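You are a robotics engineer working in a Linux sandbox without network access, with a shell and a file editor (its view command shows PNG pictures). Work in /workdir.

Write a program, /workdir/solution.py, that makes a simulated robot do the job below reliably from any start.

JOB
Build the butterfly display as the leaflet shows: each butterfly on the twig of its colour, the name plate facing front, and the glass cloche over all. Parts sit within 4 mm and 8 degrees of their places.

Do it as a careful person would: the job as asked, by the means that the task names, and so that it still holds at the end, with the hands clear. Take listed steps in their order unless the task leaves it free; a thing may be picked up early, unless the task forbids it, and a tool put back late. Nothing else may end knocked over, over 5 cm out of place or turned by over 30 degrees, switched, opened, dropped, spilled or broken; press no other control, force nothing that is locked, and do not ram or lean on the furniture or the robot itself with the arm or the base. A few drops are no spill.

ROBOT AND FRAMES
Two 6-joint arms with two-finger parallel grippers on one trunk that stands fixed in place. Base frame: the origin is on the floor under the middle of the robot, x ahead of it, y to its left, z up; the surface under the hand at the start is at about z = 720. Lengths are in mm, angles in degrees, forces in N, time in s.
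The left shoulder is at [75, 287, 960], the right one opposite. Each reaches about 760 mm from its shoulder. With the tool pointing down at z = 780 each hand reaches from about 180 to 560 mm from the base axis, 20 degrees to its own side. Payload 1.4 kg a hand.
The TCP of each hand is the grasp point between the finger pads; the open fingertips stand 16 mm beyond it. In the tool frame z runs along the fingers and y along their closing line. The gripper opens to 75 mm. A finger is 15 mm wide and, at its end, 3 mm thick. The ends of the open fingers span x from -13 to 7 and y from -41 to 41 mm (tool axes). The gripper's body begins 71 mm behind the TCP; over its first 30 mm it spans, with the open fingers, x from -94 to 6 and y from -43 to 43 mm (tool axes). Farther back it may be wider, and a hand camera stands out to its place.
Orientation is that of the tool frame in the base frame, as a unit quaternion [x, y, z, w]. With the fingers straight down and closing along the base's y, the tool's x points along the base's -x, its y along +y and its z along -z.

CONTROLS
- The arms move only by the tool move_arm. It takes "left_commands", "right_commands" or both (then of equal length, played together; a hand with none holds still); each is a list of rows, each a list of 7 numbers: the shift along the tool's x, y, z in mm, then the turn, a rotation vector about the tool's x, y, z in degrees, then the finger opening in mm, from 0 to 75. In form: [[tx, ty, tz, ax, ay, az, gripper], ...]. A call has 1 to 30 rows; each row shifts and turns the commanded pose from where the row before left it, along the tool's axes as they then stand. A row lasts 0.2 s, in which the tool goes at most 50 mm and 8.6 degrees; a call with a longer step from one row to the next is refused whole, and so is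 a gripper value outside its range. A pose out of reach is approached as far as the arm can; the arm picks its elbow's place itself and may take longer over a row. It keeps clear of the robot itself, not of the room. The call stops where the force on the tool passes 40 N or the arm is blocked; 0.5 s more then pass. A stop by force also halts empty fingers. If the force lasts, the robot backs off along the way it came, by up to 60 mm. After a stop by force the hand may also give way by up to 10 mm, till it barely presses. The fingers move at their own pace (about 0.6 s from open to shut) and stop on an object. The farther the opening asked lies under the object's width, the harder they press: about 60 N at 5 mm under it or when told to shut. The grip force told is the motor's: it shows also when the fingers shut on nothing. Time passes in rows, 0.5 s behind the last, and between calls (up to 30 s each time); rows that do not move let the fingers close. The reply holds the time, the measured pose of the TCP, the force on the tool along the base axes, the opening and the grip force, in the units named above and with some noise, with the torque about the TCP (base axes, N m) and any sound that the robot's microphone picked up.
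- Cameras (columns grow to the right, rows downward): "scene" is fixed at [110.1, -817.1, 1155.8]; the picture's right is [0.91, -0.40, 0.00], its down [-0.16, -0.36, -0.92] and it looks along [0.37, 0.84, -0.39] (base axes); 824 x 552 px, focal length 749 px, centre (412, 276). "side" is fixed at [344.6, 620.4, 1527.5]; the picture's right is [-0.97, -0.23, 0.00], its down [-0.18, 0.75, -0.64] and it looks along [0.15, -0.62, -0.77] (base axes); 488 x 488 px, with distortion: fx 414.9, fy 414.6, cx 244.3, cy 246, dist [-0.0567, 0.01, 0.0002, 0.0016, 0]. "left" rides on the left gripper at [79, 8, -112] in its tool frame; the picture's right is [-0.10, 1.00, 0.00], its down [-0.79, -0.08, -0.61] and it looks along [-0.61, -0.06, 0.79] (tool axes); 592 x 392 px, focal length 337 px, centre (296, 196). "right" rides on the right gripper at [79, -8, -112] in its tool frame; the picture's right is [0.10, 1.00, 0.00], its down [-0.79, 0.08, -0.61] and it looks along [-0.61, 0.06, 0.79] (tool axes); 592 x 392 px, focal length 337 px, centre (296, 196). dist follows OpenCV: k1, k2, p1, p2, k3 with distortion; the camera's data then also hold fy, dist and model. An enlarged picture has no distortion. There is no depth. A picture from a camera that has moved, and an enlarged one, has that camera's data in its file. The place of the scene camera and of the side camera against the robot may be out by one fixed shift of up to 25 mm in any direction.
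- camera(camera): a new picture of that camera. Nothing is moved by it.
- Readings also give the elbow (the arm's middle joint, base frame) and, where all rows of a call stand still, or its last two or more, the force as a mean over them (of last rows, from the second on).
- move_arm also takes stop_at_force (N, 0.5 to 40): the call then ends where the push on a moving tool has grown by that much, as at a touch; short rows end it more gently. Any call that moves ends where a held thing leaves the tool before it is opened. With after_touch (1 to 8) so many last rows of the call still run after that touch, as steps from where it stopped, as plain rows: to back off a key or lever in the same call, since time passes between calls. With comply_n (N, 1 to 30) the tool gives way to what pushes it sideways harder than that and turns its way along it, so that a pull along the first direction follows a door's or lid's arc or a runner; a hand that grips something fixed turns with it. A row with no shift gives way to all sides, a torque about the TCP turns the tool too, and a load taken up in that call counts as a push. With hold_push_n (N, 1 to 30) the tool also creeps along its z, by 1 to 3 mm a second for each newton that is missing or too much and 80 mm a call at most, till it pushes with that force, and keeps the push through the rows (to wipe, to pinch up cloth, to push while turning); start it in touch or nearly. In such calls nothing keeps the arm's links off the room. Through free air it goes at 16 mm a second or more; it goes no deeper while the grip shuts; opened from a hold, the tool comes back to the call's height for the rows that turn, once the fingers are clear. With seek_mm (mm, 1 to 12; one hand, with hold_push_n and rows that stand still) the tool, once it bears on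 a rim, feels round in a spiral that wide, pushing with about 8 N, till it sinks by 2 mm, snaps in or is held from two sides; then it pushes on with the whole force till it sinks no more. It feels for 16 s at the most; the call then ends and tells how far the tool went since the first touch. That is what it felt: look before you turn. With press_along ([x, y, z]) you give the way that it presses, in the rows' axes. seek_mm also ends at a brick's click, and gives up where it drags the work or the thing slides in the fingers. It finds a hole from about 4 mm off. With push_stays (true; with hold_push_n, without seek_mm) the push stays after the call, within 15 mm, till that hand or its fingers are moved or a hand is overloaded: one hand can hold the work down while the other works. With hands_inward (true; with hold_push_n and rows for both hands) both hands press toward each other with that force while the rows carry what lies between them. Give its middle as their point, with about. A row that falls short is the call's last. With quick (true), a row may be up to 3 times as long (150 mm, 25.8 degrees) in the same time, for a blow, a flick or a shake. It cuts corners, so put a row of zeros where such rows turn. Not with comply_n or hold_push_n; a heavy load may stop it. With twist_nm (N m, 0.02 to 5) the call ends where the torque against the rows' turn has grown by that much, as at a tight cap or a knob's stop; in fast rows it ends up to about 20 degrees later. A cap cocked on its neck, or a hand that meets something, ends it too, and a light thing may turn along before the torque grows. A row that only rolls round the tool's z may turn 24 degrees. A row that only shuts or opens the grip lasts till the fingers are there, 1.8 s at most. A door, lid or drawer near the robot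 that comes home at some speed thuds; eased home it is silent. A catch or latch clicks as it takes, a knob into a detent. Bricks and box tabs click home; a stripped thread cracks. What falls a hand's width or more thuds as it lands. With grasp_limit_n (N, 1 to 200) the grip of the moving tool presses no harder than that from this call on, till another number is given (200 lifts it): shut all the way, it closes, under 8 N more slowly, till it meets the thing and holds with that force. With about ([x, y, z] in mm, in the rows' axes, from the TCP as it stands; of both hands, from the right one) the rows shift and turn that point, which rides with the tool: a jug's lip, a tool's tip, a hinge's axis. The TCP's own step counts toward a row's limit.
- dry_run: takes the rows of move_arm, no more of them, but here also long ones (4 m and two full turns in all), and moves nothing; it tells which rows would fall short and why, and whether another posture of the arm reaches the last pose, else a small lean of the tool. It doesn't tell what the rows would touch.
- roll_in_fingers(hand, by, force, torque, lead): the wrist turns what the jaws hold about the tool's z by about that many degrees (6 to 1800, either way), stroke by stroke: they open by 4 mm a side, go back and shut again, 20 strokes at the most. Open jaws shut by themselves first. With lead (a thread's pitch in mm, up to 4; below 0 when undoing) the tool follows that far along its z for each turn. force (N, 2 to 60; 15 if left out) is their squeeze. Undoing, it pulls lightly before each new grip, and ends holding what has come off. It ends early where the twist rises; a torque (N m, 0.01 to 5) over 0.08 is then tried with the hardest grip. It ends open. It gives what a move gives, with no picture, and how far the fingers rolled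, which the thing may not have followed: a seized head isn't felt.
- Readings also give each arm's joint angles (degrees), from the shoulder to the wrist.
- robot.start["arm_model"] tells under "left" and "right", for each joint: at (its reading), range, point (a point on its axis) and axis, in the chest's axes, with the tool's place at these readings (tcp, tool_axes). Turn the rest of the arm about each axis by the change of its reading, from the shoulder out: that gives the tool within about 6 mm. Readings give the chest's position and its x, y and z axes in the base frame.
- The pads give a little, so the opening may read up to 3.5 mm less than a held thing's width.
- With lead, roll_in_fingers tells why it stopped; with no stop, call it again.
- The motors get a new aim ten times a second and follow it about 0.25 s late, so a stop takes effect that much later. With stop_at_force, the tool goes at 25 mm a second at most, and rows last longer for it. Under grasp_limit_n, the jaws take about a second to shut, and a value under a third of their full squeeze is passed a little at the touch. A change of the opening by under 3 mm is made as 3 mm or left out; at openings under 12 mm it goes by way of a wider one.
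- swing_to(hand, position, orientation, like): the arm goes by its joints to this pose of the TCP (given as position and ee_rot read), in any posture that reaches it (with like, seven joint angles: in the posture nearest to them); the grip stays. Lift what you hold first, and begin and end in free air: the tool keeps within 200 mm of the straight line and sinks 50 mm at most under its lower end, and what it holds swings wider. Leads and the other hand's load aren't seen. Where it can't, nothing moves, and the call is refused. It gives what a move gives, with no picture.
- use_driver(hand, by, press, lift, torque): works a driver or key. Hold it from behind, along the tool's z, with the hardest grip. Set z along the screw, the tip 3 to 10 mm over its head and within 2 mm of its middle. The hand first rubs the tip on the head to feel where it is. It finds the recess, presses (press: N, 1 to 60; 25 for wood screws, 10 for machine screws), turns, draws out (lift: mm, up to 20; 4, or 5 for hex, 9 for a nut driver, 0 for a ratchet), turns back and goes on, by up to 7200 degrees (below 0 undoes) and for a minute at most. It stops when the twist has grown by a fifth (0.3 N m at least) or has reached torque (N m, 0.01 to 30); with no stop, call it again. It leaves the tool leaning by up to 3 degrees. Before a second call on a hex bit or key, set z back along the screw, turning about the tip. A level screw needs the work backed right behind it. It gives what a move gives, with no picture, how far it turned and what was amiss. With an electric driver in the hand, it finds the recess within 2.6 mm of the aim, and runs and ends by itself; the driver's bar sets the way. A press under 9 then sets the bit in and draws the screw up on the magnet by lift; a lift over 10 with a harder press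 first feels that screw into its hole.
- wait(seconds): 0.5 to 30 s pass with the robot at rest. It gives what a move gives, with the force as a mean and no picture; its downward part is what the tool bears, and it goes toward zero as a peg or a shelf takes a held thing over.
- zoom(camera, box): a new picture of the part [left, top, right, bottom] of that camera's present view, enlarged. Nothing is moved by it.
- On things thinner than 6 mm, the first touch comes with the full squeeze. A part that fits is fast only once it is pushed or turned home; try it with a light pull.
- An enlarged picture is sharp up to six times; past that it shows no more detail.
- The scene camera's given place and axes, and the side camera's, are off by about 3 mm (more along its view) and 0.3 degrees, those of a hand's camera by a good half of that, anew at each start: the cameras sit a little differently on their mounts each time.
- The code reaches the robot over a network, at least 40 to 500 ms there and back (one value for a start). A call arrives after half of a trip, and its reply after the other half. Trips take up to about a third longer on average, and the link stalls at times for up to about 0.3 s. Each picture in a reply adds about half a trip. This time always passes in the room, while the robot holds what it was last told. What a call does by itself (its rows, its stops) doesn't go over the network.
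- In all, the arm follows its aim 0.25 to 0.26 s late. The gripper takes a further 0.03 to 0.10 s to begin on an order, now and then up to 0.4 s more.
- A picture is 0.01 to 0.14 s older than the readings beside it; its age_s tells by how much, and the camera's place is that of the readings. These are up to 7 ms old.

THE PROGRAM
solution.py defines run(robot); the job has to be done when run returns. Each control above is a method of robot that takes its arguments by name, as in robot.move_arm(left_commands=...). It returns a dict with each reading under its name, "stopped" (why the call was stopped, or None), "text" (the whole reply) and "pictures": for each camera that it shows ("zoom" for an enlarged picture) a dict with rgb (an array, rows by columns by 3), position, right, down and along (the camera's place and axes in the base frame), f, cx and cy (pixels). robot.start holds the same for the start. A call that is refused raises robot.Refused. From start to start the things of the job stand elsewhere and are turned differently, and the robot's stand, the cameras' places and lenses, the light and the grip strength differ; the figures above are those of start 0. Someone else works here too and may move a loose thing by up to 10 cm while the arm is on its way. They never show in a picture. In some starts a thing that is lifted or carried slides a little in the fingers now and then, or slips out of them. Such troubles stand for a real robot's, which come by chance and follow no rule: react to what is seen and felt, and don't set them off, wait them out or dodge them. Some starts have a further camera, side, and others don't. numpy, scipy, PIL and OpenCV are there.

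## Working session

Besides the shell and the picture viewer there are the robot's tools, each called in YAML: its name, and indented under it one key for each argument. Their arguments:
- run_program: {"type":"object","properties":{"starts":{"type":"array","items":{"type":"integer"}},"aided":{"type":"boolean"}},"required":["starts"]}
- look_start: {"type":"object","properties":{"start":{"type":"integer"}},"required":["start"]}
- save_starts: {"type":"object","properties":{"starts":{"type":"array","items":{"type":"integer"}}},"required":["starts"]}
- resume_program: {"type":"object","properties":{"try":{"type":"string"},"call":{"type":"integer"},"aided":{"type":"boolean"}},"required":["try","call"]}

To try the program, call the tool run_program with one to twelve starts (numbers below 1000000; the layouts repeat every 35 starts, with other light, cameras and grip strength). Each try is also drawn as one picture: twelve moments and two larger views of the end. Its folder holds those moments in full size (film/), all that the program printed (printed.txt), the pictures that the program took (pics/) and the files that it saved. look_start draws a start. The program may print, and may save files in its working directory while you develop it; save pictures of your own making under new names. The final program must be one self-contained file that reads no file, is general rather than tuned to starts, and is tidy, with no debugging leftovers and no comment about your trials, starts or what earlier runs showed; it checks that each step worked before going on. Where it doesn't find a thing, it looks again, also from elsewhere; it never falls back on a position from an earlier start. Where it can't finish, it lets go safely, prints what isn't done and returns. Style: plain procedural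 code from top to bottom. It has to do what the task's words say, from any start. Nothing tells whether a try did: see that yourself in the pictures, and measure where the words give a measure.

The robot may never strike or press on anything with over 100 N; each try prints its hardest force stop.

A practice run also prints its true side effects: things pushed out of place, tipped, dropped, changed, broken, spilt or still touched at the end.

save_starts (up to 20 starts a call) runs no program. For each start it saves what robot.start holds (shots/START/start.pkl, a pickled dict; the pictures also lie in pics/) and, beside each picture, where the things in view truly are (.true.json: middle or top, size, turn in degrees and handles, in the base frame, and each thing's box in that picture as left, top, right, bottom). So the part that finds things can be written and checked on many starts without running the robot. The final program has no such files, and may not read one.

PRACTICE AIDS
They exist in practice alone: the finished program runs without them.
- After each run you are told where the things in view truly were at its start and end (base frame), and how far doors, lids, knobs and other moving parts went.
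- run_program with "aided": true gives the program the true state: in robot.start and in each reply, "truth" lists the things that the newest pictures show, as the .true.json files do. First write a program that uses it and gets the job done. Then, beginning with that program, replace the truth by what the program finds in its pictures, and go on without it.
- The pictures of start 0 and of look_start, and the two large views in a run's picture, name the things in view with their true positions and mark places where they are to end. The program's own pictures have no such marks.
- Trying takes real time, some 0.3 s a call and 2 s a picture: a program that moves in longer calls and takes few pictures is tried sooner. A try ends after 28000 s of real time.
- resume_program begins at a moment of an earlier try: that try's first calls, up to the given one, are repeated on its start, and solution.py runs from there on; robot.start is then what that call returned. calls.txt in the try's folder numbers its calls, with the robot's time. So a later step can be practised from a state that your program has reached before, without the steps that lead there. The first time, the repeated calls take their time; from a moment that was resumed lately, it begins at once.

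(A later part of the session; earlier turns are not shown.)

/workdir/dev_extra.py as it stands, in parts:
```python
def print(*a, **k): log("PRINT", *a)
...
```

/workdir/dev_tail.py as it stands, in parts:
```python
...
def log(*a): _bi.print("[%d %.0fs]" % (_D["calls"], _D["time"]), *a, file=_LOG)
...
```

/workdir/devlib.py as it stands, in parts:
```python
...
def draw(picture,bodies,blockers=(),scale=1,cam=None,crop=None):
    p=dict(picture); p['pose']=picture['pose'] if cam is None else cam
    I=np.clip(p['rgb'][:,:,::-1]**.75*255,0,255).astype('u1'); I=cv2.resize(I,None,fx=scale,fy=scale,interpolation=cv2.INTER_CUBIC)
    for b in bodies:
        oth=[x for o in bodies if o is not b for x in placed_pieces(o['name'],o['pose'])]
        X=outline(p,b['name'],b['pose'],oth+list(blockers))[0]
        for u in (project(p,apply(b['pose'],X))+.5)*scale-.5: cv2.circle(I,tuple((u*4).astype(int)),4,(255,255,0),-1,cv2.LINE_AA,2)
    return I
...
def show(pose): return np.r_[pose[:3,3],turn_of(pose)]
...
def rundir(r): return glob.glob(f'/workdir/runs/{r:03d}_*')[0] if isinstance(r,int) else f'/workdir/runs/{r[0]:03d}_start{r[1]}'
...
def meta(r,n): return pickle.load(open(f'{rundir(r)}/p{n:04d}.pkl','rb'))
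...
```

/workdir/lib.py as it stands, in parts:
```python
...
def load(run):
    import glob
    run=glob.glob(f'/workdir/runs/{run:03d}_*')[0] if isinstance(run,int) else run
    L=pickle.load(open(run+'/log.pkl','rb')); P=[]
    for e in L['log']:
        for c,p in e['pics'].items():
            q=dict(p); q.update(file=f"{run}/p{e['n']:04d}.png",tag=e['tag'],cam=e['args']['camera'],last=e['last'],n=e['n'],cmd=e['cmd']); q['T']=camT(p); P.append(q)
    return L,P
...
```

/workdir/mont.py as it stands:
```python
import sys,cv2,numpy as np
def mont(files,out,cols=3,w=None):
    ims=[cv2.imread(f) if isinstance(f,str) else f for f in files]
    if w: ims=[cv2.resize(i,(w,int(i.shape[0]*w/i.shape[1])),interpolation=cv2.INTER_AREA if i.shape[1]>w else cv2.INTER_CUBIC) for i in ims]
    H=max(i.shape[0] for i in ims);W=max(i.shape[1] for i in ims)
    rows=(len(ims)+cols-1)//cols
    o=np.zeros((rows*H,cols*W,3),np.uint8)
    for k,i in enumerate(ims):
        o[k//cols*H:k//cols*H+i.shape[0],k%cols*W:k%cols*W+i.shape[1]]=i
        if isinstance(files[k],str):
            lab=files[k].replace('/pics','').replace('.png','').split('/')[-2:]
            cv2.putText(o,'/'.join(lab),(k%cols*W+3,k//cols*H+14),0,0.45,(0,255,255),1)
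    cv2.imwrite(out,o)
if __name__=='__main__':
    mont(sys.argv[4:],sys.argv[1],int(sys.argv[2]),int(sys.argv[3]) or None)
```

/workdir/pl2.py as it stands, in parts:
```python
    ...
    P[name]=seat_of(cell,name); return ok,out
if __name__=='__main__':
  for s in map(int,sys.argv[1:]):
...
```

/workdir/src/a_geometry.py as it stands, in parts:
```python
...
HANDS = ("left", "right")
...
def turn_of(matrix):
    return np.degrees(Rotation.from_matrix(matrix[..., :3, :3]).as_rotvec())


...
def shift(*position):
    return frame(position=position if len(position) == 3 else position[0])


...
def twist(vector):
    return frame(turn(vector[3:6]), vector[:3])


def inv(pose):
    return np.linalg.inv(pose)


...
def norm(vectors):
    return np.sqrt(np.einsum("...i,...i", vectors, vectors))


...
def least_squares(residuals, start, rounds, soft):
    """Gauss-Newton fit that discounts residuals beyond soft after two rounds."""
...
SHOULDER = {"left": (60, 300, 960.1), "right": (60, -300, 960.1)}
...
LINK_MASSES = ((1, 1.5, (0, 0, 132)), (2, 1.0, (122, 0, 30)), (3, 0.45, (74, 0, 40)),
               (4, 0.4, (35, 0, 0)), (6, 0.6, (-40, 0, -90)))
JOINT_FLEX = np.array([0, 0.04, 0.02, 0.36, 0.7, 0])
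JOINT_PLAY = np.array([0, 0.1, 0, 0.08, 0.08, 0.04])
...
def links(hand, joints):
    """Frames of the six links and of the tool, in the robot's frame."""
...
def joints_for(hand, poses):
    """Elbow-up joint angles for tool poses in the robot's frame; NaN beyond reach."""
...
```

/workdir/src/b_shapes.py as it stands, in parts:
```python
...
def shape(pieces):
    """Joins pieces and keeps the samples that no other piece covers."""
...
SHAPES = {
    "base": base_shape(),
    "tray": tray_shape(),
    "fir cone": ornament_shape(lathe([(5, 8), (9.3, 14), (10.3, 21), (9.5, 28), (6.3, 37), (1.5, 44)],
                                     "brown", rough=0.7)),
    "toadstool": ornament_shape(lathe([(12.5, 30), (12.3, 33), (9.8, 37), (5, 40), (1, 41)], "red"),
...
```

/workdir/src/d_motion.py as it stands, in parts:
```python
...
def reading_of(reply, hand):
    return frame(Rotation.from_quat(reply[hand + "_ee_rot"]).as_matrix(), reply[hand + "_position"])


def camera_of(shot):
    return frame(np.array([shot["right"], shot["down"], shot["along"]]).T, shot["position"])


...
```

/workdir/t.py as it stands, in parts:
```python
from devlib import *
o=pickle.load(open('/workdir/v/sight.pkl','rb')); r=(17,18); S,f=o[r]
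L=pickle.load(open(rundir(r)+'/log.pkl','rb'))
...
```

View /workdir/v/a.png

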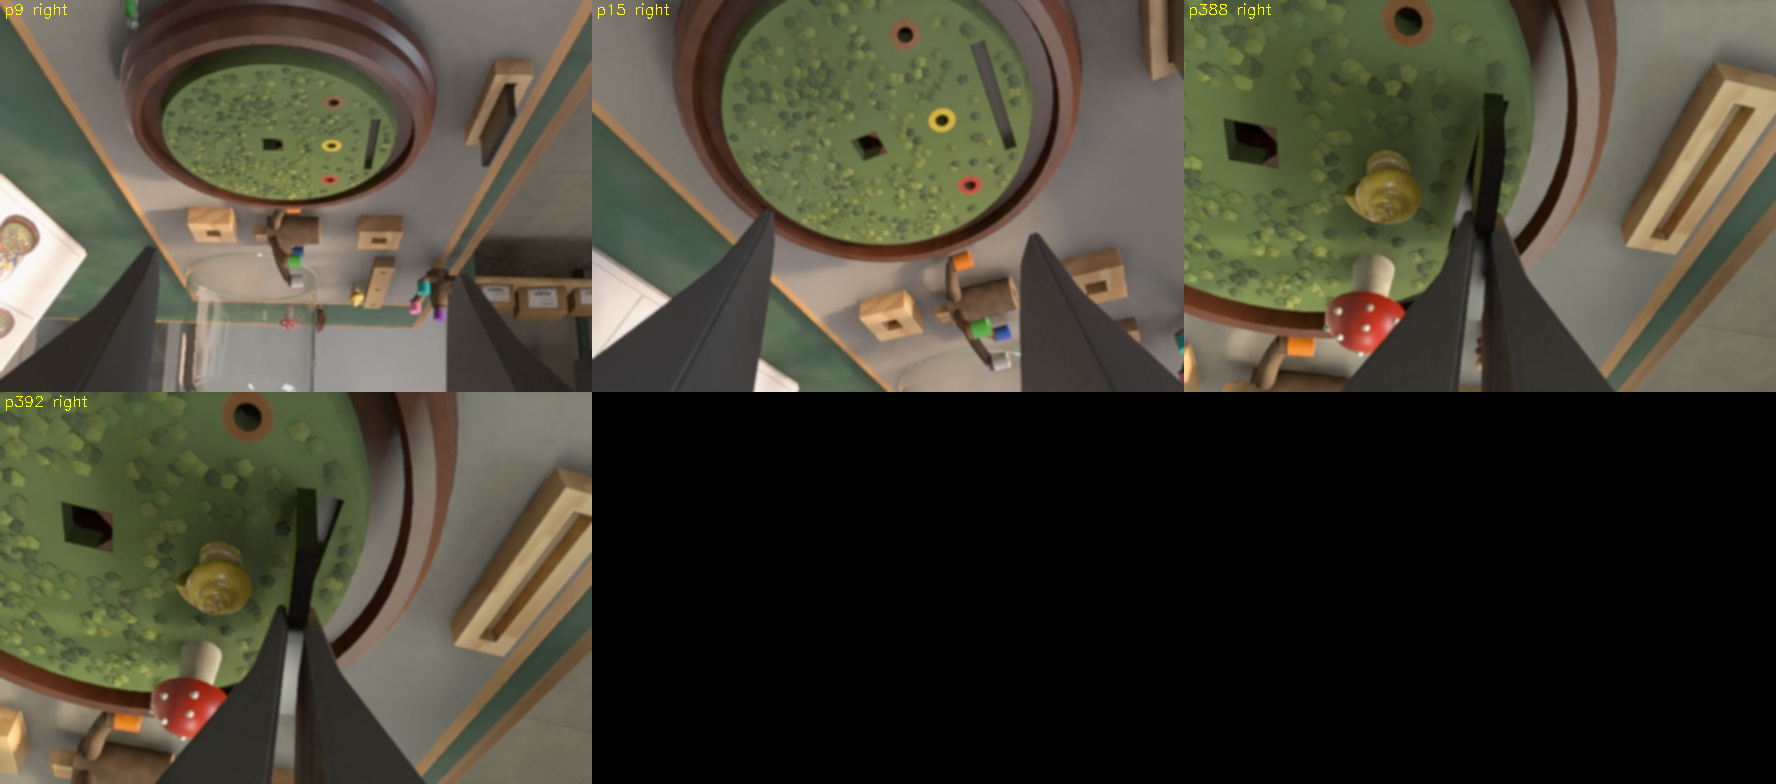

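```bash
cd /workdir && cat > cfit.py <<'E'
from devlib import *
o=pickle.load(open('/workdir/v/sight.pkl','rb')); middle=SHAPES['base']['middle']
def torques(hand,joints):
    frames=links(hand,joints); T=np.zeros(np.shape(joints))
    for link,mass,mid in LINK_MASSES:
        place=frames[link]@np.r_[mid,1]
        for joint,axis in enumerate((2,1,1,1,2,0)[:link+1]):
            a,way=place-frames[joint][...,3],frames[joint][...,axis]; T[...,joint]+=(a[...,0]*way[...,1]-a[...,1]*way[...,0])*mass*.00981
    return T
def model(arm,v,q,play,T):
    h=arm['hand']; sh=shift(SHOULDER[h]); bent=q+v[6:12]+(JOINT_FLEX+v[18:24])*T+(JOINT_PLAY+v[24:30])*np.tanh(T/.05); bent[:,0]+=play*(1+v[30]*10)
    bent=bent+v[31:37]*np.radians(q-[15,30,90,40,0,0])
    return arm['mount']@sh@twist(v[:6])@inv(sh)@links(h,bent)[-1]@arm['lens']@twist(v[12:18])
def fit(arm,S,doubts,soft=3,robust_prior=False):
    q,play,seen,W=(np.array([s[i] for s in S]) for i in (2,3,4,5)); T=torques(arm['hand'],q); free=doubts>0
    def full(x): v=np.zeros(len(doubts)); v[free]=x; return v
    def res(x):
        B=model(arm,full(x),q,play,T)@seen; e=np.c_[B[:,:3,:3]@middle+B[:,:3,3]-middle,turn_of(B)]
        return np.r_[(W@e[...,None]).ravel(),x/doubts[free]]
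    return full(least_squares(res,np.zeros(free.sum()),7,soft))
def errs(arm,v,S):
    q,play,seen,W=(np.array([s[i] for s in S]) for i in (2,3,4,5)); B=model(arm,v,q,play,torques(arm['hand'],q))@seen
    return np.c_[B[:,:3,3],turn_of(B)]
base=np.r_[np.repeat([25,2,1.5,1.5,1.5,.2],3),np.zeros(19)]
wide=base.copy(); wide[6:12]=3
flex=wide.copy(); flex[18:24]=[0,.03,.03,.25,.4,0]
pl=flex.copy(); pl[24:31]=[0,.1,0,.2,.2,.2,.1]
gain=pl.copy(); gain[31:37]=1
if __name__=='__main__':
  for r,(S0,f) in o.items():
    for h in HANDS:
        S=[s for s in S0 if s[1]==h]; S=[s for i,s in enumerate(S) if i==0 or np.abs(s[2]-S[i-1][2]).max()>1]; out=[]
        for nm,d in (('base',base),('wide',wide),('flex',flex),('play',pl),('gain',gain)):
            v=fit(f[h],S,d,100); e=norm(errs(f[h],v,S)[:,:3]); v10=fit(f[h],S[:10],d,100); e10=norm(errs(f[h],v10,S[10:])[:,:3])
            out.append('%s %.1f/%.1f (%.1f/%.1f)'%(nm,np.sqrt(np.mean(e**2)),e.max(),np.sqrt(np.mean(e10**2)),e10.max()))
        print(r[1],h[0],len(S),' '.join(out))
        if r[1]==18: print('   ',v)
E
python3 cfit.py
```

```text
18 l 23 base 0.6/1.7 (1.0/2.2) wide 0.6/1.7 (1.1/2.4) flex 0.6/1.7 (1.3/2.5) play 0.6/1.6 (1.2/2.5) gain 0.6/1.6 (1.7/3.8)
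    [-0.63 -0.99 -0.41 -0.39 -0.32  0.29  0.65  1.05  0.11  0.08  3.4  -2.63  2.24  0.1  -2.76 -0.05  0.02 -0.11  0.    0.01 -0.   -0.03 -0.02  0.    0.    0.    0.    0.
 -0.05  0.01  0.    0.03 -0.07 -0.01 -0.05 -0.43  0.15]
18 r 28 base 3.5/10.1 (6.7/10.8) wide 3.5/10.1 (6.8/10.7) flex 3.4/9.7 (7.2/11.7) play 3.4/9.6 (7.1/11.5) gain 3.0/8.2 (7.6/13.8)
    [ 1.69 -1.05 -1.44 -0.03 -0.41  0.42  0.95  0.8  -0.18  4.02  0.95  3.71  0.99  3.22  1.31  0.21 -0.15 -0.15  0.   -0.07 -0.    0.35 -0.54  0.    0.    0.    0.    0.02
  0.07 -0.04  0.08 -0.48 -0.03 -0.45  0.21 -0.02 -0.22]
15 l 22 base 0.7/1.6 (1.3/2.4) wide 0.7/1.6 (1.3/2.3) flex 0.6/1.6 (1.3/2.5) play 0.6/1.6 (1.2/2.4) gain 0.6/1.6 (1.3/2.7)
15 r 28 base 1.0/3.4 (1.3/3.2) wide 1.0/3.4 (1.3/3.1) flex 1.0/3.5 (1.3/3.2) play 1.0/3.4 (1.3/3.1) gain 1.0/3.6 (1.3/3.2)
9 l 20 base 1.2/2.5 (2.0/2.8) wide 1.2/2.5 (2.0/2.7) flex 1.2/2.4 (2.1/3.1) play 1.2/2.4 (1.9/2.5) gain 1.1/2.3 (2.7/4.7)
9 r 43 base 0.8/2.6 (1.0/2.7) wide 0.8/2.6 (1.0/2.6) flex 0.8/2.5 (1.0/2.6) play 0.8/2.6 (1.1/3.0) gain 0.8/2.6 (1.1/3.0)
7 l 22 base 1.0/2.3 (1.5/2.4) wide 1.0/2.3 (1.4/2.5) flex 1.0/2.3 (1.4/3.0) play 0.9/2.3 (1.9/4.2) gain 1.0/2.6 (2.0/4.7)
7 r 33 base 1.2/4.1 (1.4/4.2) wide 1.2/4.1 (1.5/4.2) flex 1.2/4.3 (1.5/4.2) play 1.2/4.2 (1.4/4.1) gain 1.2/4.3 (1.5/4.3)
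0 l 24 base 0.9/2.7 (1.1/3.0) wide 0.9/2.7 (1.1/3.0) flex 0.8/2.4 (1.1/2.9) play 0.8/2.3 (1.2/2.8) gain 0.8/2.0 (1.1/2.5)
0 r 28 base 0.9/2.5 (1.1/2.8) wide 0.9/2.5 (1.1/2.8) flex 0.9/2.8 (1.2/3.1) play 0.9/2.7 (1.2/3.1) gain 0.9/2.7 (1.2/3.1)
```

```bash
cd /workdir && cat > t.py <<'E'
from cfit import *
S0,f=o[(17,18)]; h='right'; S=[s for s in S0 if s[1]==h]; S=[s for i,s in enumerate(S) if i==0 or np.abs(s[2]-S[i-1][2]).max()>1]
L=pickle.load(open(rundir((17,18))+'/log.pkl','rb')); M=[x for x in L['moves'] if x[1]==h]
v=fit(f[h],S,wide,1.5); print(v[:18]); E=errs(f[h],v,S)
for s,e in zip(S,E):
    prev=[joints_for(h,reading_of(x[3],h)) for x in M if x[0]<s[0]][-2:]
    sd=np.sqrt(np.diag(inv(s[5].T@s[5])))
    print(s[0],s[2].round(0),'e',e.round(1),'T',torques(h,s[2])[3:].round(2),'last',(prev[1]-prev[0]).round(0), sd[3:].round(2))
E
python3 t.py
```

```text
[ 1.56  1.75  4.38  0.22 -0.7   0.29  0.65  0.4   0.64  3.64  0.99  3.37 -0.21  0.7   3.34  0.29 -0.13 -0.07]
7 [ 20.  15.  93.  46.   9. -18.] e [-0.1 -0.7  0.4  0.  -0.   0. ] T [ 0.86 -0.08  0.  ] last [ -7.  -2.  11. -19.   7.  -9.] [0.16 0.16 0.15]
9 [ -2.  49.  44.  81.  37. -90.] e [11.2 -6.6  2.   0.  -0.2 -0.1] T [ 0.31 -0.34  0.  ] last [-22.  35. -49.  36.  28. -72.] [0.15 0.18 0.17]
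11 [ 51.  51.  57.  65. -38.  82.] e [ 0.   0.6  0.2  0.1  0.1 -0.1] T [ 0.37  0.34 -0.  ] last [ 53.   1.  12. -16. -75. 172.] [0.1  0.11 0.16]
13 [ 50.   3. 115.  31. -28.  40.] e [-0.1 -0.8 -0.1 -0.   0.  -0.1] T [ 0.94  0.23 -0.  ] last [ -1. -47.  58. -34.   9. -42.] [0.11 0.1  0.15]
15 [ 24.  56.  43.  64.   9. -39.] e [11.  -3.8  0.9  0.1 -0.6 -0.3] T [ 0.65 -0.07  0.  ] last [-26.  52. -72.  33.  37. -79.] [0.17 0.18 0.12]
17 [ -3.  29.  81.  55.  36. -75.] e [-0.3  0.1  0.3  0.1  0.2  0.2] T [ 0.56 -0.31  0.  ] last [-28. -27.  38.  -9.  27. -36.] [0.12 0.14 0.15]
19 [ 30. -10. 129.  20.  -4.   1.] e [-0.5 -0.2  0.5 -0.1  0.1 -0. ] T [1.2  0.03 0.  ] last [ 33. -38.  47. -35. -40.  76.] [0.11 0.11 0.15]
21 [35. 34. 52. 75. -9. 30.] e [ 0.6  0.5 -0.5  0.1  0.1 -0.1] T [ 0.65  0.08 -0.  ] last [  6.  44. -77.  56.  -5.  29.] [0.17 0.16 0.13]
23 [ 38.  25.  89.  39. -17.  30.] e [ 0.7  0.1  0.1  0.1  0.  -0.1] T [ 0.87  0.14 -0.  ] last [  2.  -9.  37. -37.  -8.   0.] [0.13 0.12 0.13]
25 [  7.   1. 118.  27.  24. -38.] e [-0.3 -0.6  0.4  0.1  0.2 -0. ] T [ 1.02 -0.18  0.  ] last [-31. -24.  28. -12.  40. -69.] [0.11 0.12 0.15]
65 [ 39.   0. 118.  36. -11.  21.] e [-1.7 -0.3  0.9 -0.1 -0.   0.2] T [ 0.85  0.09 -0.  ] last [ 39.   8.  39. -34. -11.  21.] [0.18 0.16 0.24]
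67 [ 51.  28.  82.  64. -24.  83.] e [-1.   0.6  0.9  0.  -0.2 -0. ] T [ 0.34  0.22 -0.  ] last [ 12.  28. -36.  28. -13.  62.] [0.18 0.2  0.23]
69 [ 33.  21. 100.  41. -32.  61.] e [ 0.5 -0.5  0.2 -0.2  0.  -0.3] T [ 0.63  0.28 -0.  ] last [-18.  -7.  18. -23.  -7. -22.] [0.25 0.18 0.21]
71 [  7.  -1. 129.  14.   3.  -8.] e [-1.2 -1.9  1.1  0.   0.2  0.3] T [ 1.12 -0.02  0.  ] last [-26. -22.  30. -27.  34. -69.] [0.16 0.18 0.25]
75 [-37.  15. 109.  42.  31. -74.] e [-2.2 -3.9  0.2 -0.   0.6  0.4] T [ 0.56 -0.28  0.  ] last [-28.  27. -30.  26.  33. -72.] [0.49 0.97 0.68]
230 [ 25.  27.  79.  66.  13. -74.] e [ 0.1  1.2 -1.1  0.7 -0.4  0.3] T [ 0.39 -0.11  0.  ] last [-16. -14.  -3.  14.   9.   8.] [0.33 0.27 0.17]
232 [ 37.  -4. 122.  34.  -0.  -3.] e [-2.2 -1.1  1.7  0.3  0.2  0.8] T [0.9 0.  0. ] last [ 12. -31.  43. -32. -13.  72.] [0.27 0.25 0.34]
234 [40. 32. 69. 73. -4. 60.] e [-0.8  0.3  0.4  0.   0.   0.2] T [ 0.34  0.02 -0.  ] last [  3.  35. -53.  40.  -3.  63.] [0.26 0.23 0.24]
236 [36. 25. 79. 70. -4. 68.] e [ 0.2 -0.3  0.4 -0.2 -0.2  0.2] T [ 0.31  0.02 -0.  ] last [-4. -6. 10. -3. -1.  8.] [0.26 0.36 0.24]
238 [ 36. -11. 128.  35.  -5.   8.] e [-2.3 -2.1  1.9 -0.   0.2  0.2] T [0.89 0.05 0.  ] last [  0. -36.  49. -35.  -1. -60.] [0.18 0.17 0.28]
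240 [ 29.  24.  80.  69.   3. -59.] e [-0.6  0.1 -0.2  0.3  0.  -0.3] T [ 0.35 -0.01  0.  ] last [ -8.  35. -48.  34.   8. -67.] [0.37 0.44 0.25]
281 [ 23.   9. 147. -34.  10. -11.] e [-0.3  1.1 -0.8 -0.1  0.2  0.2] T [ 1.46 -0.05  0.  ] last [  22.   16.   69. -104.   10.  -11.] [0.09 0.07 0.23]
329 [ 21.  15. 139. -29.  21. -20.] e [ 0.2  0.8 -0.9  0.   0.2  0.3] T [ 1.4  -0.12  0.  ] last [-1.  6. -8.  5. 11. -9.] [0.12 0.08 0.23]
354 [ 36.  18. 127.  -4.  -0.  -3.] e [-0.1  1.4 -1.2 -0.2  0.7  0.7] T [1.14 0.   0.  ] last [ 15.   3. -11.  25. -21.  16.] [0.29 0.54 0.64]
372 [ 32.  59.  52.  59.   8. -62.] e [ 3.6 -0.2 -0.6  0.2  0.2 -0. ] T [ 0.45 -0.06  0.  ] last [-0.  0.  1. -1. -0.  0.] [0.24 0.39 0.15]
382 [ 32.  59.  54.  58.   8. -62.] e [ 3.3  0.5 -0.8  0.4  0.  -0.2] T [ 0.45 -0.06  0.  ] last [-1. -1.  1. -0.  0. -0.] [0.23 0.35 0.15]
388 [ 31.  60.  52.  60.  10. -70.] e [ 3.8  0.3 -0.7  0.3 -0.  -0.1] T [ 0.39 -0.08  0.  ] last [-0.  0.  0.  0. -0.  0.] [0.23 0.39 0.16]
392 [ 31.  55.  62.  51.  11. -71.] e [-0.1  1.8 -1.3  0.4 -0.1 -0.1] T [ 0.5  -0.09  0.  ] last [-0. -0.  0. -1. -0. -1.] [0.24 0.35 0.16]
```

```bash
cd /workdir && cat > t.py <<'E'
from cfit import *
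r=(17,18); S0,f=o[r]; h='right'; S=[s for s in S0 if s[1]==h]
L=pickle.load(open(rundir(r)+'/log.pkl','rb'))
for s in S[:8]+S[-4:]:
    n=s[0]; c,hh,k,rep,cmd=[x for x in L['moves'] if x[0]<n][-1]; m=meta(r,n)
    T=reading_of(rep,h); cam=camera_of(m['shot'])
    print(n,rep['chest position'],rep[h+'_elbow'],rep[h+'_contact_force'],rep[h+'_moment'],'tool',T[:3,3].round(),'lens',show(inv(T)@cam).round(1)[:3],m['shot']['f'].__round__(1),round(m['shot']['cx']),round(m['shot']['cy']), 'cam true',inv(s[4])[:3,3].round())
E
python3 t.py; python3 - <<'E'
import cv2
I=cv2.imread('/workdir/runs/017_start18/film.png'); print(I.shape)
E
ls runs/017_start18/film | head -20
```

```text
7 [0.1, 0.1, 960.1] [141.1, -270.0, 1216.0] [0.0, -0.1, -0.9] [-0.04, 0.02, -0.05] tool [ 438. -149.  964.] lens [  78.4   -8.1 -112.1] 579.3 299 337 cam true [-213. -178.  258.]
9 [0.1, 0.1, 960.1] [279.1, -309.2, 1132.9] [4.2, -0.5, 1.5] [-0.05, 0.01, -0.06] tool [ 551. -255.  945.] lens [  78.7   -7.9 -112.1] 576.5 302 336 cam true [ -30. -326.  212.]
11 [0.1, 0.1, 960.1] [201.0, -126.0, 1128.1] [-3.6, -7.5, -0.7] [0.03, -0.01, 0.02] tool [427.  46. 882.] lens [  79.    -8.4 -112.5] 631.3 286 367 cam true [-236.  150.  146.]
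13 [0.1, 0.1, 960.1] [82.9, -273.1, 1223.9] [2.5, 5.5, 1.2] [-0.04, 0.0, -0.04] tool [338. -50. 943.] lens [  79.8   -8.9 -111.5] 795.7 293 415 cam true [-348.  -18.  203.]
15 [0.1, 0.1, 960.1] [277.0, -201.1, 1108.8] [-6.8, -2.5, -1.4] [-0.01, -0.05, -0.02] tool [543. -82. 891.] lens [  79.1   -8.9 -112.6] 492.6 304 287 cam true [ -74. -130.  201.]
17 [0.1, 0.1, 960.1] [206.1, -308.2, 1192.0] [8.1, -1.7, 0.0] [-0.09, 0.03, 0.03] tool [ 510. -262.  936.] lens [  78.5   -7.9 -111.3] 793.7 304 413 cam true [ -92. -333.  202.]
19 [0.1, 0.1, 960.1] [38.9, -311.9, 1220.0] [1.9, 0.9, 0.2] [0.04, -0.01, 0.06] tool [ 365. -138.  945.] lens [  78.7   -8.4 -112.3] 799.1 294 409 cam true [-312. -152.  205.]
21 [0.1, 0.1, 960.1] [197.7, -201.9, 1177.8] [-7.9, -6.9, -5.0] [0.05, -0.02, 0.03] tool [ 429.  -44. 1010.] lens [  78.8   -8.4 -112.7] 789.1 296 425 cam true [-236.  -10.  321.]
372 [0.1, 0.1, 960.1] [267.9, -170.0, 1097.9] [-1.0, -0.6, -0.2] [-0.03, -0.02, -0.01] tool [507. -38. 823.] lens [  78.5   -8.5 -112.3] 547.1 293 312 cam true [-54. -93. 145.]
382 [0.1, 0.1, 960.1] [270.1, -170.8, 1095.9] [8.2, 5.7, -1.0] [-0.02, 0.05, -0.07] tool [510. -44. 815.] lens [  78.2   -7.7 -111.5] 553.2 288 292 cam true [-52. -98. 138.]
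388 [0.1, 0.1, 960.1] [273.0, -172.0, 1092.1] [-9.8, -5.9, -0.1] [0.03, -0.04, 0.06] tool [510. -45. 811.] lens [  78.    -8.5 -112.3] 551.8 292 284 cam true [-37. -99. 133.]
392 [0.1, 0.1, 960.1] [262.2, -180.1, 1112.9] [2.0, 1.1, -0.2] [0.0, -0.01, 0.0] tool [509. -44. 813.] lens [  78.2   -8.3 -112. ] 549.4 289 286 cam true [ -37. -104.  130.]
(1000, 1280, 3)
00_0s.png
01_73s.png
02_159s.png
03_316s.png
04_614s.png
05_841s.png
06_1041s.png
07_1432s.png
08_1957s.png
09_2405s.png
10_2811s.png
11_3238s.png
```

```bash
cd /workdir && cat > t.py <<'E'
from cfit import *
r=(17,18); S0,f=o[r]; h='right'; S={s[0]:s for s in S0 if s[1]==h}; ims=[]
for n in (9,15,17):
    p=pic(r,n); ims.append(draw(p,[dict(name='base',pose=np.eye(4)),dict(name='tray',pose=np.eye(4))],cam=inv(S[n][4])))
cv2.imwrite('v/a.png',np.hstack(ims))
L=pickle.load(open(rundir(r)+'/log.pkl','rb'))
for k,(c,ns,b,cams) in enumerate(L['fits'][:24]): print(k,ns,show(b[0]['pose']).round(1),'%.2f'%b[0]['support'])
E
python3 t.py
```

```text
0 [5] [573.3 -27.7  19.9   0.3  -3.8  -5.2] 0.26
1 [5] [571.6 -29.7  20.5   1.2  -4.4   4.1] 0.91
2 [7] [ -1.6 -10.5  19.7  -0.1  -4.9  -0.4] 0.91
3 [7] [ -1.9 -10.8  20.   -0.1  -4.8  -0.4] 0.90
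4 [9] [ 10.1 -15.3  -9.8  -0.1  -1.1  -0.4] 0.85
5 [9] [ 10.1 -15.7  -9.5  -0.1  -1.   -0.3] 0.77
6 [11] [ 6.6 -1.  15.2 -0.4  0.2  0.1] 0.91
7 [11] [ 6.4 -0.9 15.4 -0.4  0.2  0.1] 0.90
8 [13] [ 4.   4.9  0.2  0.1 -0.  -0. ] 0.95
9 [13] [ 4.   4.9  0.2  0.1 -0.  -0. ] 0.95
10 [15] [ 6.2 -1.7 -0.8  0.2 -0.5 -0.2] 0.94
11 [15] [ 6.2 -1.8 -0.8  0.3 -0.4 -0.2] 0.94
12 [17] [-7.9  4.6 -1.3  0.   0.5  0.4] 0.86
13 [17] [-8.   4.1 -0.9  0.1  0.6  0.4] 0.81
14 [19] [ 1.7  2.6  0.3 -0.   0.   0. ] 0.95
15 [19] [ 1.5  2.6  0.4 -0.   0.   0. ] 0.94
16 [21] [-2.4 -3.  -2.3 -0.3 -0.2  0.2] 0.88
17 [21] [-2.3 -3.  -2.2 -0.2 -0.1  0.1] 0.88
18 [23] [ 1.4  1.  -0.5 -0.  -0.1  0.1] 0.91
19 [23] [ 1.3  1.  -0.4 -0.  -0.1 -0. ] 0.91
20 [25] [-1.4  0.7 -0.4 -0.   0.2  0.1] 0.89
21 [25] [-1.5  0.5 -0.3  0.   0.2  0. ] 0.89
22 [28] [-24.5 -37.5  -3.8  -1.7   1.6  -6.4] 0.96
23 [28] [-24.6 -37.5  -3.8  -1.7   1.6  -6.4] 0.96
```

View /workdir/v/a.png

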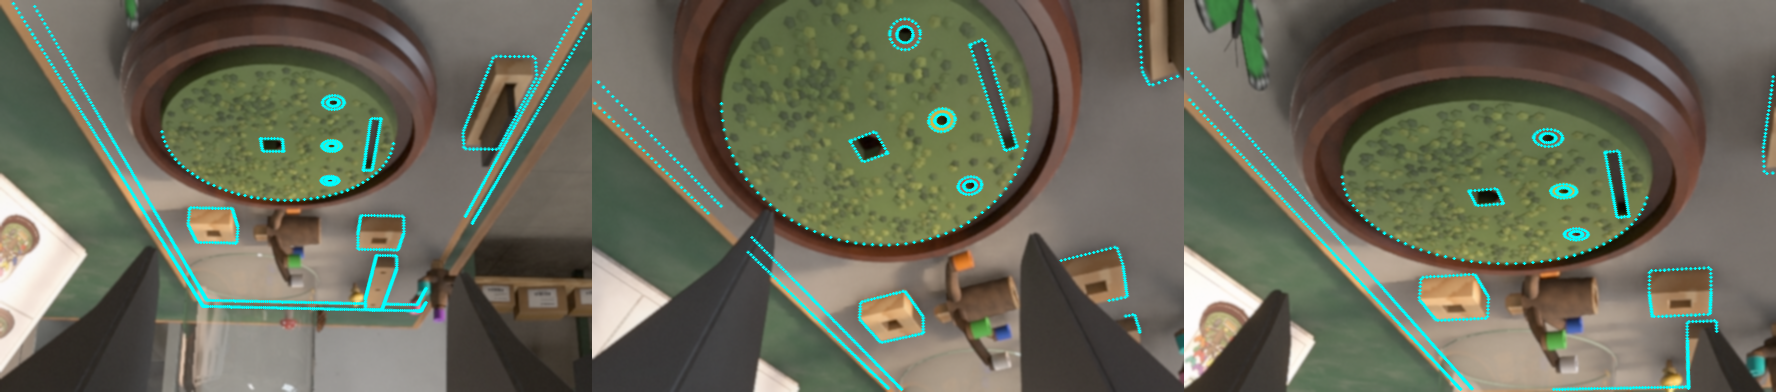

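```bash
cd /workdir && cat > t.py <<'E'
from cfit import *
for r,(S0,f) in o.items():
  for h in HANDS:
    S=[s for s in S0 if s[1]==h]; S=[s for i,s in enumerate(S) if i==0 or np.abs(s[2]-S[i-1][2]).max()>1]
    v=fit(f[h],S,wide,1.5); E=errs(f[h],v,S)
    print(r[1],h[0],v[6:12].round(1),' '.join('(%d %d %d %d|%.0f %.0f %.0f)'%(*s[2][1:4],s[2][5],*e[:3]) for s,e in zip(S,E) if s[2][2]<52 or norm(e[:3])>3))
E
python3 t.py; python3 - <<'E'
import pickle
s=pickle.load(open('/workdir/shots/18/start.pkl','rb')); 
for j in s['arm_model']['right'].items(): print(j)
E
```

```text
18 l [ 0.7  1.   0.  -0.   3.4 -2.7] 
18 r [0.7 0.4 0.6 3.6 1.  3.4] (49 44 81 -89|11 -7 2) (55 42 63 -38|11 -4 1) (14 108 41 -73|-2 -4 0) (-10 128 35 7|-2 -2 2) (58 52 59 -61|4 -0 -1) (58 53 57 -61|3 1 -1) (59 51 60 -70|4 0 -1)
15 l [-0.7  0.3  0.2  0.5 -1.2  1.6] (54 34 77 -38|-0 -0 -0) (54 34 76 29|1 0 -0) (62 47 49 1|-0 -1 -0) (61 50 46 0|-0 -0 -0)
15 r [-0.8 -0.3 -0.  -2.5 -2.  -4.1] (-2 124 38 -8|2 2 -2)
9 l [ 0.2  0.1  0.7 -1.7  1.1  0.7] (44 39 82 12|-0 -1 -1) (43 39 82 -17|-0 -1 -0) (41 44 79 -3|-1 -1 -1) (43 40 81 11|0 -0 -0)
9 r [ 0.  -0.4  0.8 -1.7  1.  -1.6] 
7 l [ 2.2 -0.8  0.4 -3.3 -2.7 -1.9] (42 40 82 -2|-0 -2 -0) (62 51 44 -31|0 -0 -0) (63 50 44 -28|-1 -1 -0) (63 51 43 -28|0 0 -0)
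7 r [ 2.1 -0.4  0.4  3.4 -1.6  1.5] (7 110 55 -83|2 3 -2)
0 l [ 0.1  0.2 -0.2  1.  -1.8 -0.3] (50 40 75 -43|0 0 -0) (50 42 73 38|-0 -1 -0) (55 45 62 -2|0 -0 -0)
0 r [-0.2  0.   0.4 -1.2  1.1 -0.1] (58 41 80 93|-0 -0 -0) (58 39 80 -83|0 -0 -1) (62 42 69 107|1 -0 -0)
('at', [-36.53, 3.75, 0.0, 94.24, 81.64, 90.75, -36.64])
('range', [[-148.0, 173.0], [-88.0, 118.0], [0.0, 0.0], [2.0, 175.0], [-88.0, 88.0], [2.0, 178.0], [-118.0, 118.0]])
('point', [[60.0, -300.0, -40.9], [76.1, -311.9, 0.0], [76.1, -311.9, 0.0], [89.9, -322.2, 263.4], [291.6, -471.5, 288.8], [323.7, -495.4, 215.1], [291.9, -472.4, 179.5]])
('axis', [[0.0, 0.0, 1.0], [0.5953, 0.8035, 0.0], [0.0, 0.0, 0.0], [0.5953, 0.8035, 0.0], [0.5953, 0.8035, 0.0], [-0.8035, 0.5953, -0.0065], [-0.0025, -0.0144, -0.9999]])
('slides', [False, False, False, False, False, False, False])
('tcp', [247.6, -474.3, 48.7])
('tool_axes', [[-1.0, -0.0019, 0.0025], [-0.0019, 0.9999, -0.0144], [-0.0025, -0.0144, -0.9999]])
```

```bash
cd /workdir && ls && wc -l src/* && cat build.py && cat dev_extra.py && cat dev_tail.py
```

```text
__pycache__
build.py
cal0.pkl
cal0.py
cal0w.pkl
cfit.py
col.py
dev_extra.py
dev_tail.py
devlib.py
ed.py
ed6.pkl
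ed_.py
ev.py
kin.pkl
kin.py
kin2.py
layouts.py
lg.sh
lib.py
meas.py
mont.py
mv.py
pics
pl.py
pl2.py
plan.py
plot.py
runs
sfm.py
sfm6.pkl
sh.py
shots
sight.py
solution.py
src
start0
t.py
t2.py
v
  196 src/a_geometry.py
  217 src/b_shapes.py
  269 src/c_vision.py
  215 src/d_motion.py
  147 src/e_looking.py
  208 src/f_finding.py
  213 src/g_planning.py
  234 src/h_handling.py
   66 src/z_main.py
 1765 total
# build.py [final] [resume RUN START CALL]
import glob,sys,base64
s=''.join(open(f).read() for f in sorted(glob.glob('/workdir/src/*.py')))
if 'final' not in sys.argv:
    extra=open('/workdir/dev_extra.py').read()
    if 'resume' in sys.argv:
        r,st,c=map(int,sys.argv[sys.argv.index('resume')+1:][:3])
        f=glob.glob(f'/workdir/runs/{r:03d}_start{st}*/cp{c:04d}.pkl')[0]
        extra+=f'\nimport base64\ndef prepare(cell):\n    cell.update(_pk.loads(base64.b64decode({base64.b64encode(open(f,"rb").read())!r}))); _D["calls"]={c}; _D["cell"]=cell\n    for a in cell["arms"].values(): a.setdefault("gripped",0)\n'
        extra+='def new_arm(*a): return None\n'
    s+=open('/workdir/dev_tail.py').read().replace('exec(open("/workdir/dev_extra.py").read())',extra)
open('/workdir/solution.py','w').write(s); print(len(s.split('\n')),'lines')
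def print(*a, **k): log("PRINT", *a)
def complete(cell, names, tries):
    install(cell, "yellow butterfly"); raise Trouble("end")
def sink(cell, arm, goal, entry):
    name = arm["holds"]; host = SEATS[name][0]; place = inv(cell["poses"][host]) @ goal; held0 = arm["held"]
    def offset(): return held_pose(arm)[:3, 3] - goal[:3, 3] - [0, 0, entry]
    def aim(height, share=1.0, aside=(0, 0)): nudge(cell, arm, shift(*aside, entry + height) @ goal @ inv(arm["held"]), share, 0.1)
    def look(tag):
        point = apply(goal, (0, 0, entry + 8)); pics = [photograph(cell, a, point, 22) for a in cell["arms"].values()]
        c = dict(cell, poses=dict(cell["poses"])); pose, r = _match(c, pics, name, held_pose(arm), (2, 2, 2, 5, 5, .2), host)
        rel = inv(c["poses"][host] @ place) @ pose
        log("X", tag, pics[0]["n"], "read", offset().round(1), "seen", (rel[:3, 3] - [0, 0, entry]).round(1), turn_of(rel).round(1), "r%.2f" % r, "dq", (joints_for(arm["hand"], arm["command"]) - arm["joints"]).round(1), "w", arm["width"])
    rng = np.random.default_rng(1)
    for k, d in enumerate((0, 1.5, 2.5, 2.5, 3.5, 3.5, 3.5, 0)):
        o = polar(d, rng.uniform(0, 360))
        for index in range(10):
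            if norm(offset()[:2] - o) < 0.45 + 0.07 * index and 0.5 < offset()[2] < 3.5: break
            aim(2, 0.75, o)
        log("X cycle", k, o.round(1), index, offset().round(1))
        down = tool_of(arm)[:3, :3].T @ -UP; before = reading_of(_D["reply"], arm["hand"]) if arm["hand"] + "_position" in _D["reply"] else None
        q0 = arm["joints"].copy()
        send(cell, arm, [arm["command"]] * 3, hold_push_n=3, seek_mm=3.5, press_along=[float(x) for x in down])
        log("X text", [l for l in _D["reply"]["text"].split("\n") if not l.startswith(("left_", "right_j", "right_e", "chest", "right_p", "right_w", "right_g"))])
        arm["command"] = links(arm["hand"], joints_for(arm["hand"], arm["command"]) + arm["joints"] - q0)[-1]
        look("s"); log("X host", _show(cell["poses"][host]).round(1))
        aim(5, 1, o); aim(5, .8)
        measure(cell, arm, host, place); goal = cell["poses"][host] @ place
        log("X grip", _show(inv(held0) @ arm["held"]).round(1))
    raise SystemExit


# ======================================================= development logging
import pickle as _pk, time as _tm, traceback as _tb, os as _os
np.set_printoptions(precision=2, suppress=True, linewidth=200)
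_D = dict(n=0, calls=0, t0=_tm.time(), time=0, cell=None)
_LOG = open("log.txt", "w", buffering=1)
import builtins as _bi
def log(*a): _bi.print("[%d %.0fs]" % (_D["calls"], _D["time"]), *a, file=_LOG)
def _show(pose): return np.r_[pose[:3, 3], turn_of(pose)]
class _Proxy:
    def __init__(s, r): s.r = r; s.start = r.start; s.Refused = r.Refused
    def __getattr__(s, name):
        def f(**k):
            r = getattr(s.r, name)(**k); _D["calls"] += 1; _D["reply"] = r; _D["time"] = r.get("time", _D["time"])
            if name == "move_arm":
                h = "left" if "left_commands" in k else "right"
                _D.setdefault("moves", []).append((_D["calls"], h, k, {a: b for a, b in r.items() if a != "pictures"}, _D["cell"]["arms"][h]["command"].copy()))
                odd = [l for l in r["text"].split("\n") if ":" not in l or any(w in l.lower() for w in ("reach", "short", "sound", "heard", "thud", "click", "seek", "felt"))]
                if r["stopped"] or odd: log("   !", h, r["stopped"], odd)
            return r
        return f
_PIECES = {id(p): i for i, p in enumerate([*FINGERS[-1], *FINGERS[1], *PALM, *ARM_PIECES.values()])}
_photograph = photograph
def photograph(cell, arm, point, radius):
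    p = _photograph(cell, arm, point, radius); p["n"] = _D["calls"]; shot = _D["reply"]["pictures"]["zoom"]
    cv2.imwrite("p%04d.png" % p["n"], shot["rgb"][:, :, ::-1])
    _pk.dump(dict(shot={a: b for a, b in shot.items() if a != "rgb"}, pose=p["pose"], hand=arm["hand"], point=point, radius=radius, arms=cell["arms"], poses=cell["poses"],
                  blockers=[(_PIECES[id(a)], b) for a, b in p["blockers"]]), open("p%04d.pkl" % p["n"], "wb"))
    return p
def _trace(name, fmt):
    g = globals().get(name)
    if g is None: return
    def f(*a, **k):
        t = _tm.time()
        try: r = g(*a, **k)
        except Trouble as e: log(name, "TROUBLE", e); raise
        try: log(name, fmt(r, *a, **k), "(%.1fs)" % (_tm.time() - t))
        except Exception as e: log(name, "fmt error", repr(e))
        return r
    globals()[name] = f
def _fit_text(r, pictures, bodies, *a, **k):
    _D.setdefault("fits", []).append((_D["calls"], [p.get("n") for p in pictures], [dict(b) for b in bodies], r[0]))
    return "#%d %s " % (len(_D["fits"]) - 1, [p.get("n") for p in pictures]) + " ".join("%s %s s%.2f" % (b["name"], _show(b["pose"]), b["support"]) for b in bodies)
_fit_edges = fit_edges
def fit_edges(pictures, bodies, *a, **k):
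    r = _fit_edges(pictures, bodies, *a, **k); _D["fit"] = _fit_text(r, pictures, bodies); return r
def _match_text(r, cell, pictures, name, pose, doubt, host=None):
    k = len(_D["fits"]) - 1; k -= not np.allclose(_D["fits"][k][2][0]["pose"], r[0]); f = _D["fits"][k]
    return "#%d %s %s %s d%s r%.2f s%s" % (k, f[1], name, _show(r[0]).round(1), np.r_[r[0][:3, 3] - pose[:3, 3], turn_of(r[0] @ inv(pose))].round(1), r[1], np.array([b["support"] for b in f[2]]))
_match = match
_trace("match", _match_text)
_guesses, _loud = guesses, match
def guesses(cell, pictures, name):
    global match
    match = _match
    try: g = _guesses(cell, pictures, name)
    finally: match = _loud
    log("guesses", name, np.array([x[1] for x in g]), (middle_of(name, g[0][0]).round(), "tilt %.0f" % tilt_of(g[0][0])) if g else None); return g
def _grip_text(T):
    y = heading(T[:, 1]) - 90; d = spin(2, -y) @ T
    return "%s y%.0f p%.0f" % ((T @ [0, 0, 14, 1])[:3].round().astype(int), wrap(y), np.degrees(np.arctan2(d[0, 2], -d[2, 2])))
_trace("plan", lambda m, cell, name, regrip=False: "%s merit %.0f %s %s %s" % (name, m["merit"] + 20, m["hand"], _grip_text(m["tool"]), "" if m["final"] else "STOP %s" % _show(m["end"]).round()))
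_trace("take", lambda r, cell, name, move: "width %.1f" % cell["arms"][move["hand"]]["width"])
_trace("sink", lambda r, cell, arm, goal, entry: "%s %s" % (r, held_pose(arm)[:3, 3] - goal[:3, 3]))
_trace("is_seated", lambda r, cell, name: "%s %s %s" % (name, r, _show(inv(seat_of(cell, name)) @ cell["poses"][name]).round(1)))
for _n in ("put", "locate", "set_down", "review"): _trace(_n, lambda r, *a, **k: "")
_install = install
def install(cell, name):
    _pk.dump({k: v for k, v in cell.items() if k != "robot"}, open("cp%04d.pkl" % _D["calls"], "wb")); log("=====", name)
    return _install(cell, name)
_print = _bi.print
def print(*a, **k):
    if "file" not in k: log("PRINT", *a)
    _print(*a, **k)
_trace("calibrate", lambda r, cell, arm: (arm["hand"], arm["offsets"], _show(arm["mount"]), _show(inv(arm["lens"]) @ arm["camera"])))
_new_arm = new_arm
_send = send
def send(cell, *a, **k):
    _D["cell"] = cell
    return _send(cell, *a, **k)
exec(open("/workdir/dev_extra.py").read())
_run = run
def run(robot):
    try: _run(_Proxy(robot))
    except SystemExit: pass
    except Exception: log(_tb.format_exc()); print(_tb.format_exc().strip().split("\n")[-1])
    finally:
        _pk.dump({k: _D.get(k) for k in ("fits", "moves")}, open("log.pkl", "wb"))
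        print("calls", _D["calls"], "robot time %.0f" % _D["time"], "real %.0f" % (_tm.time() - _D["t0"]))
```

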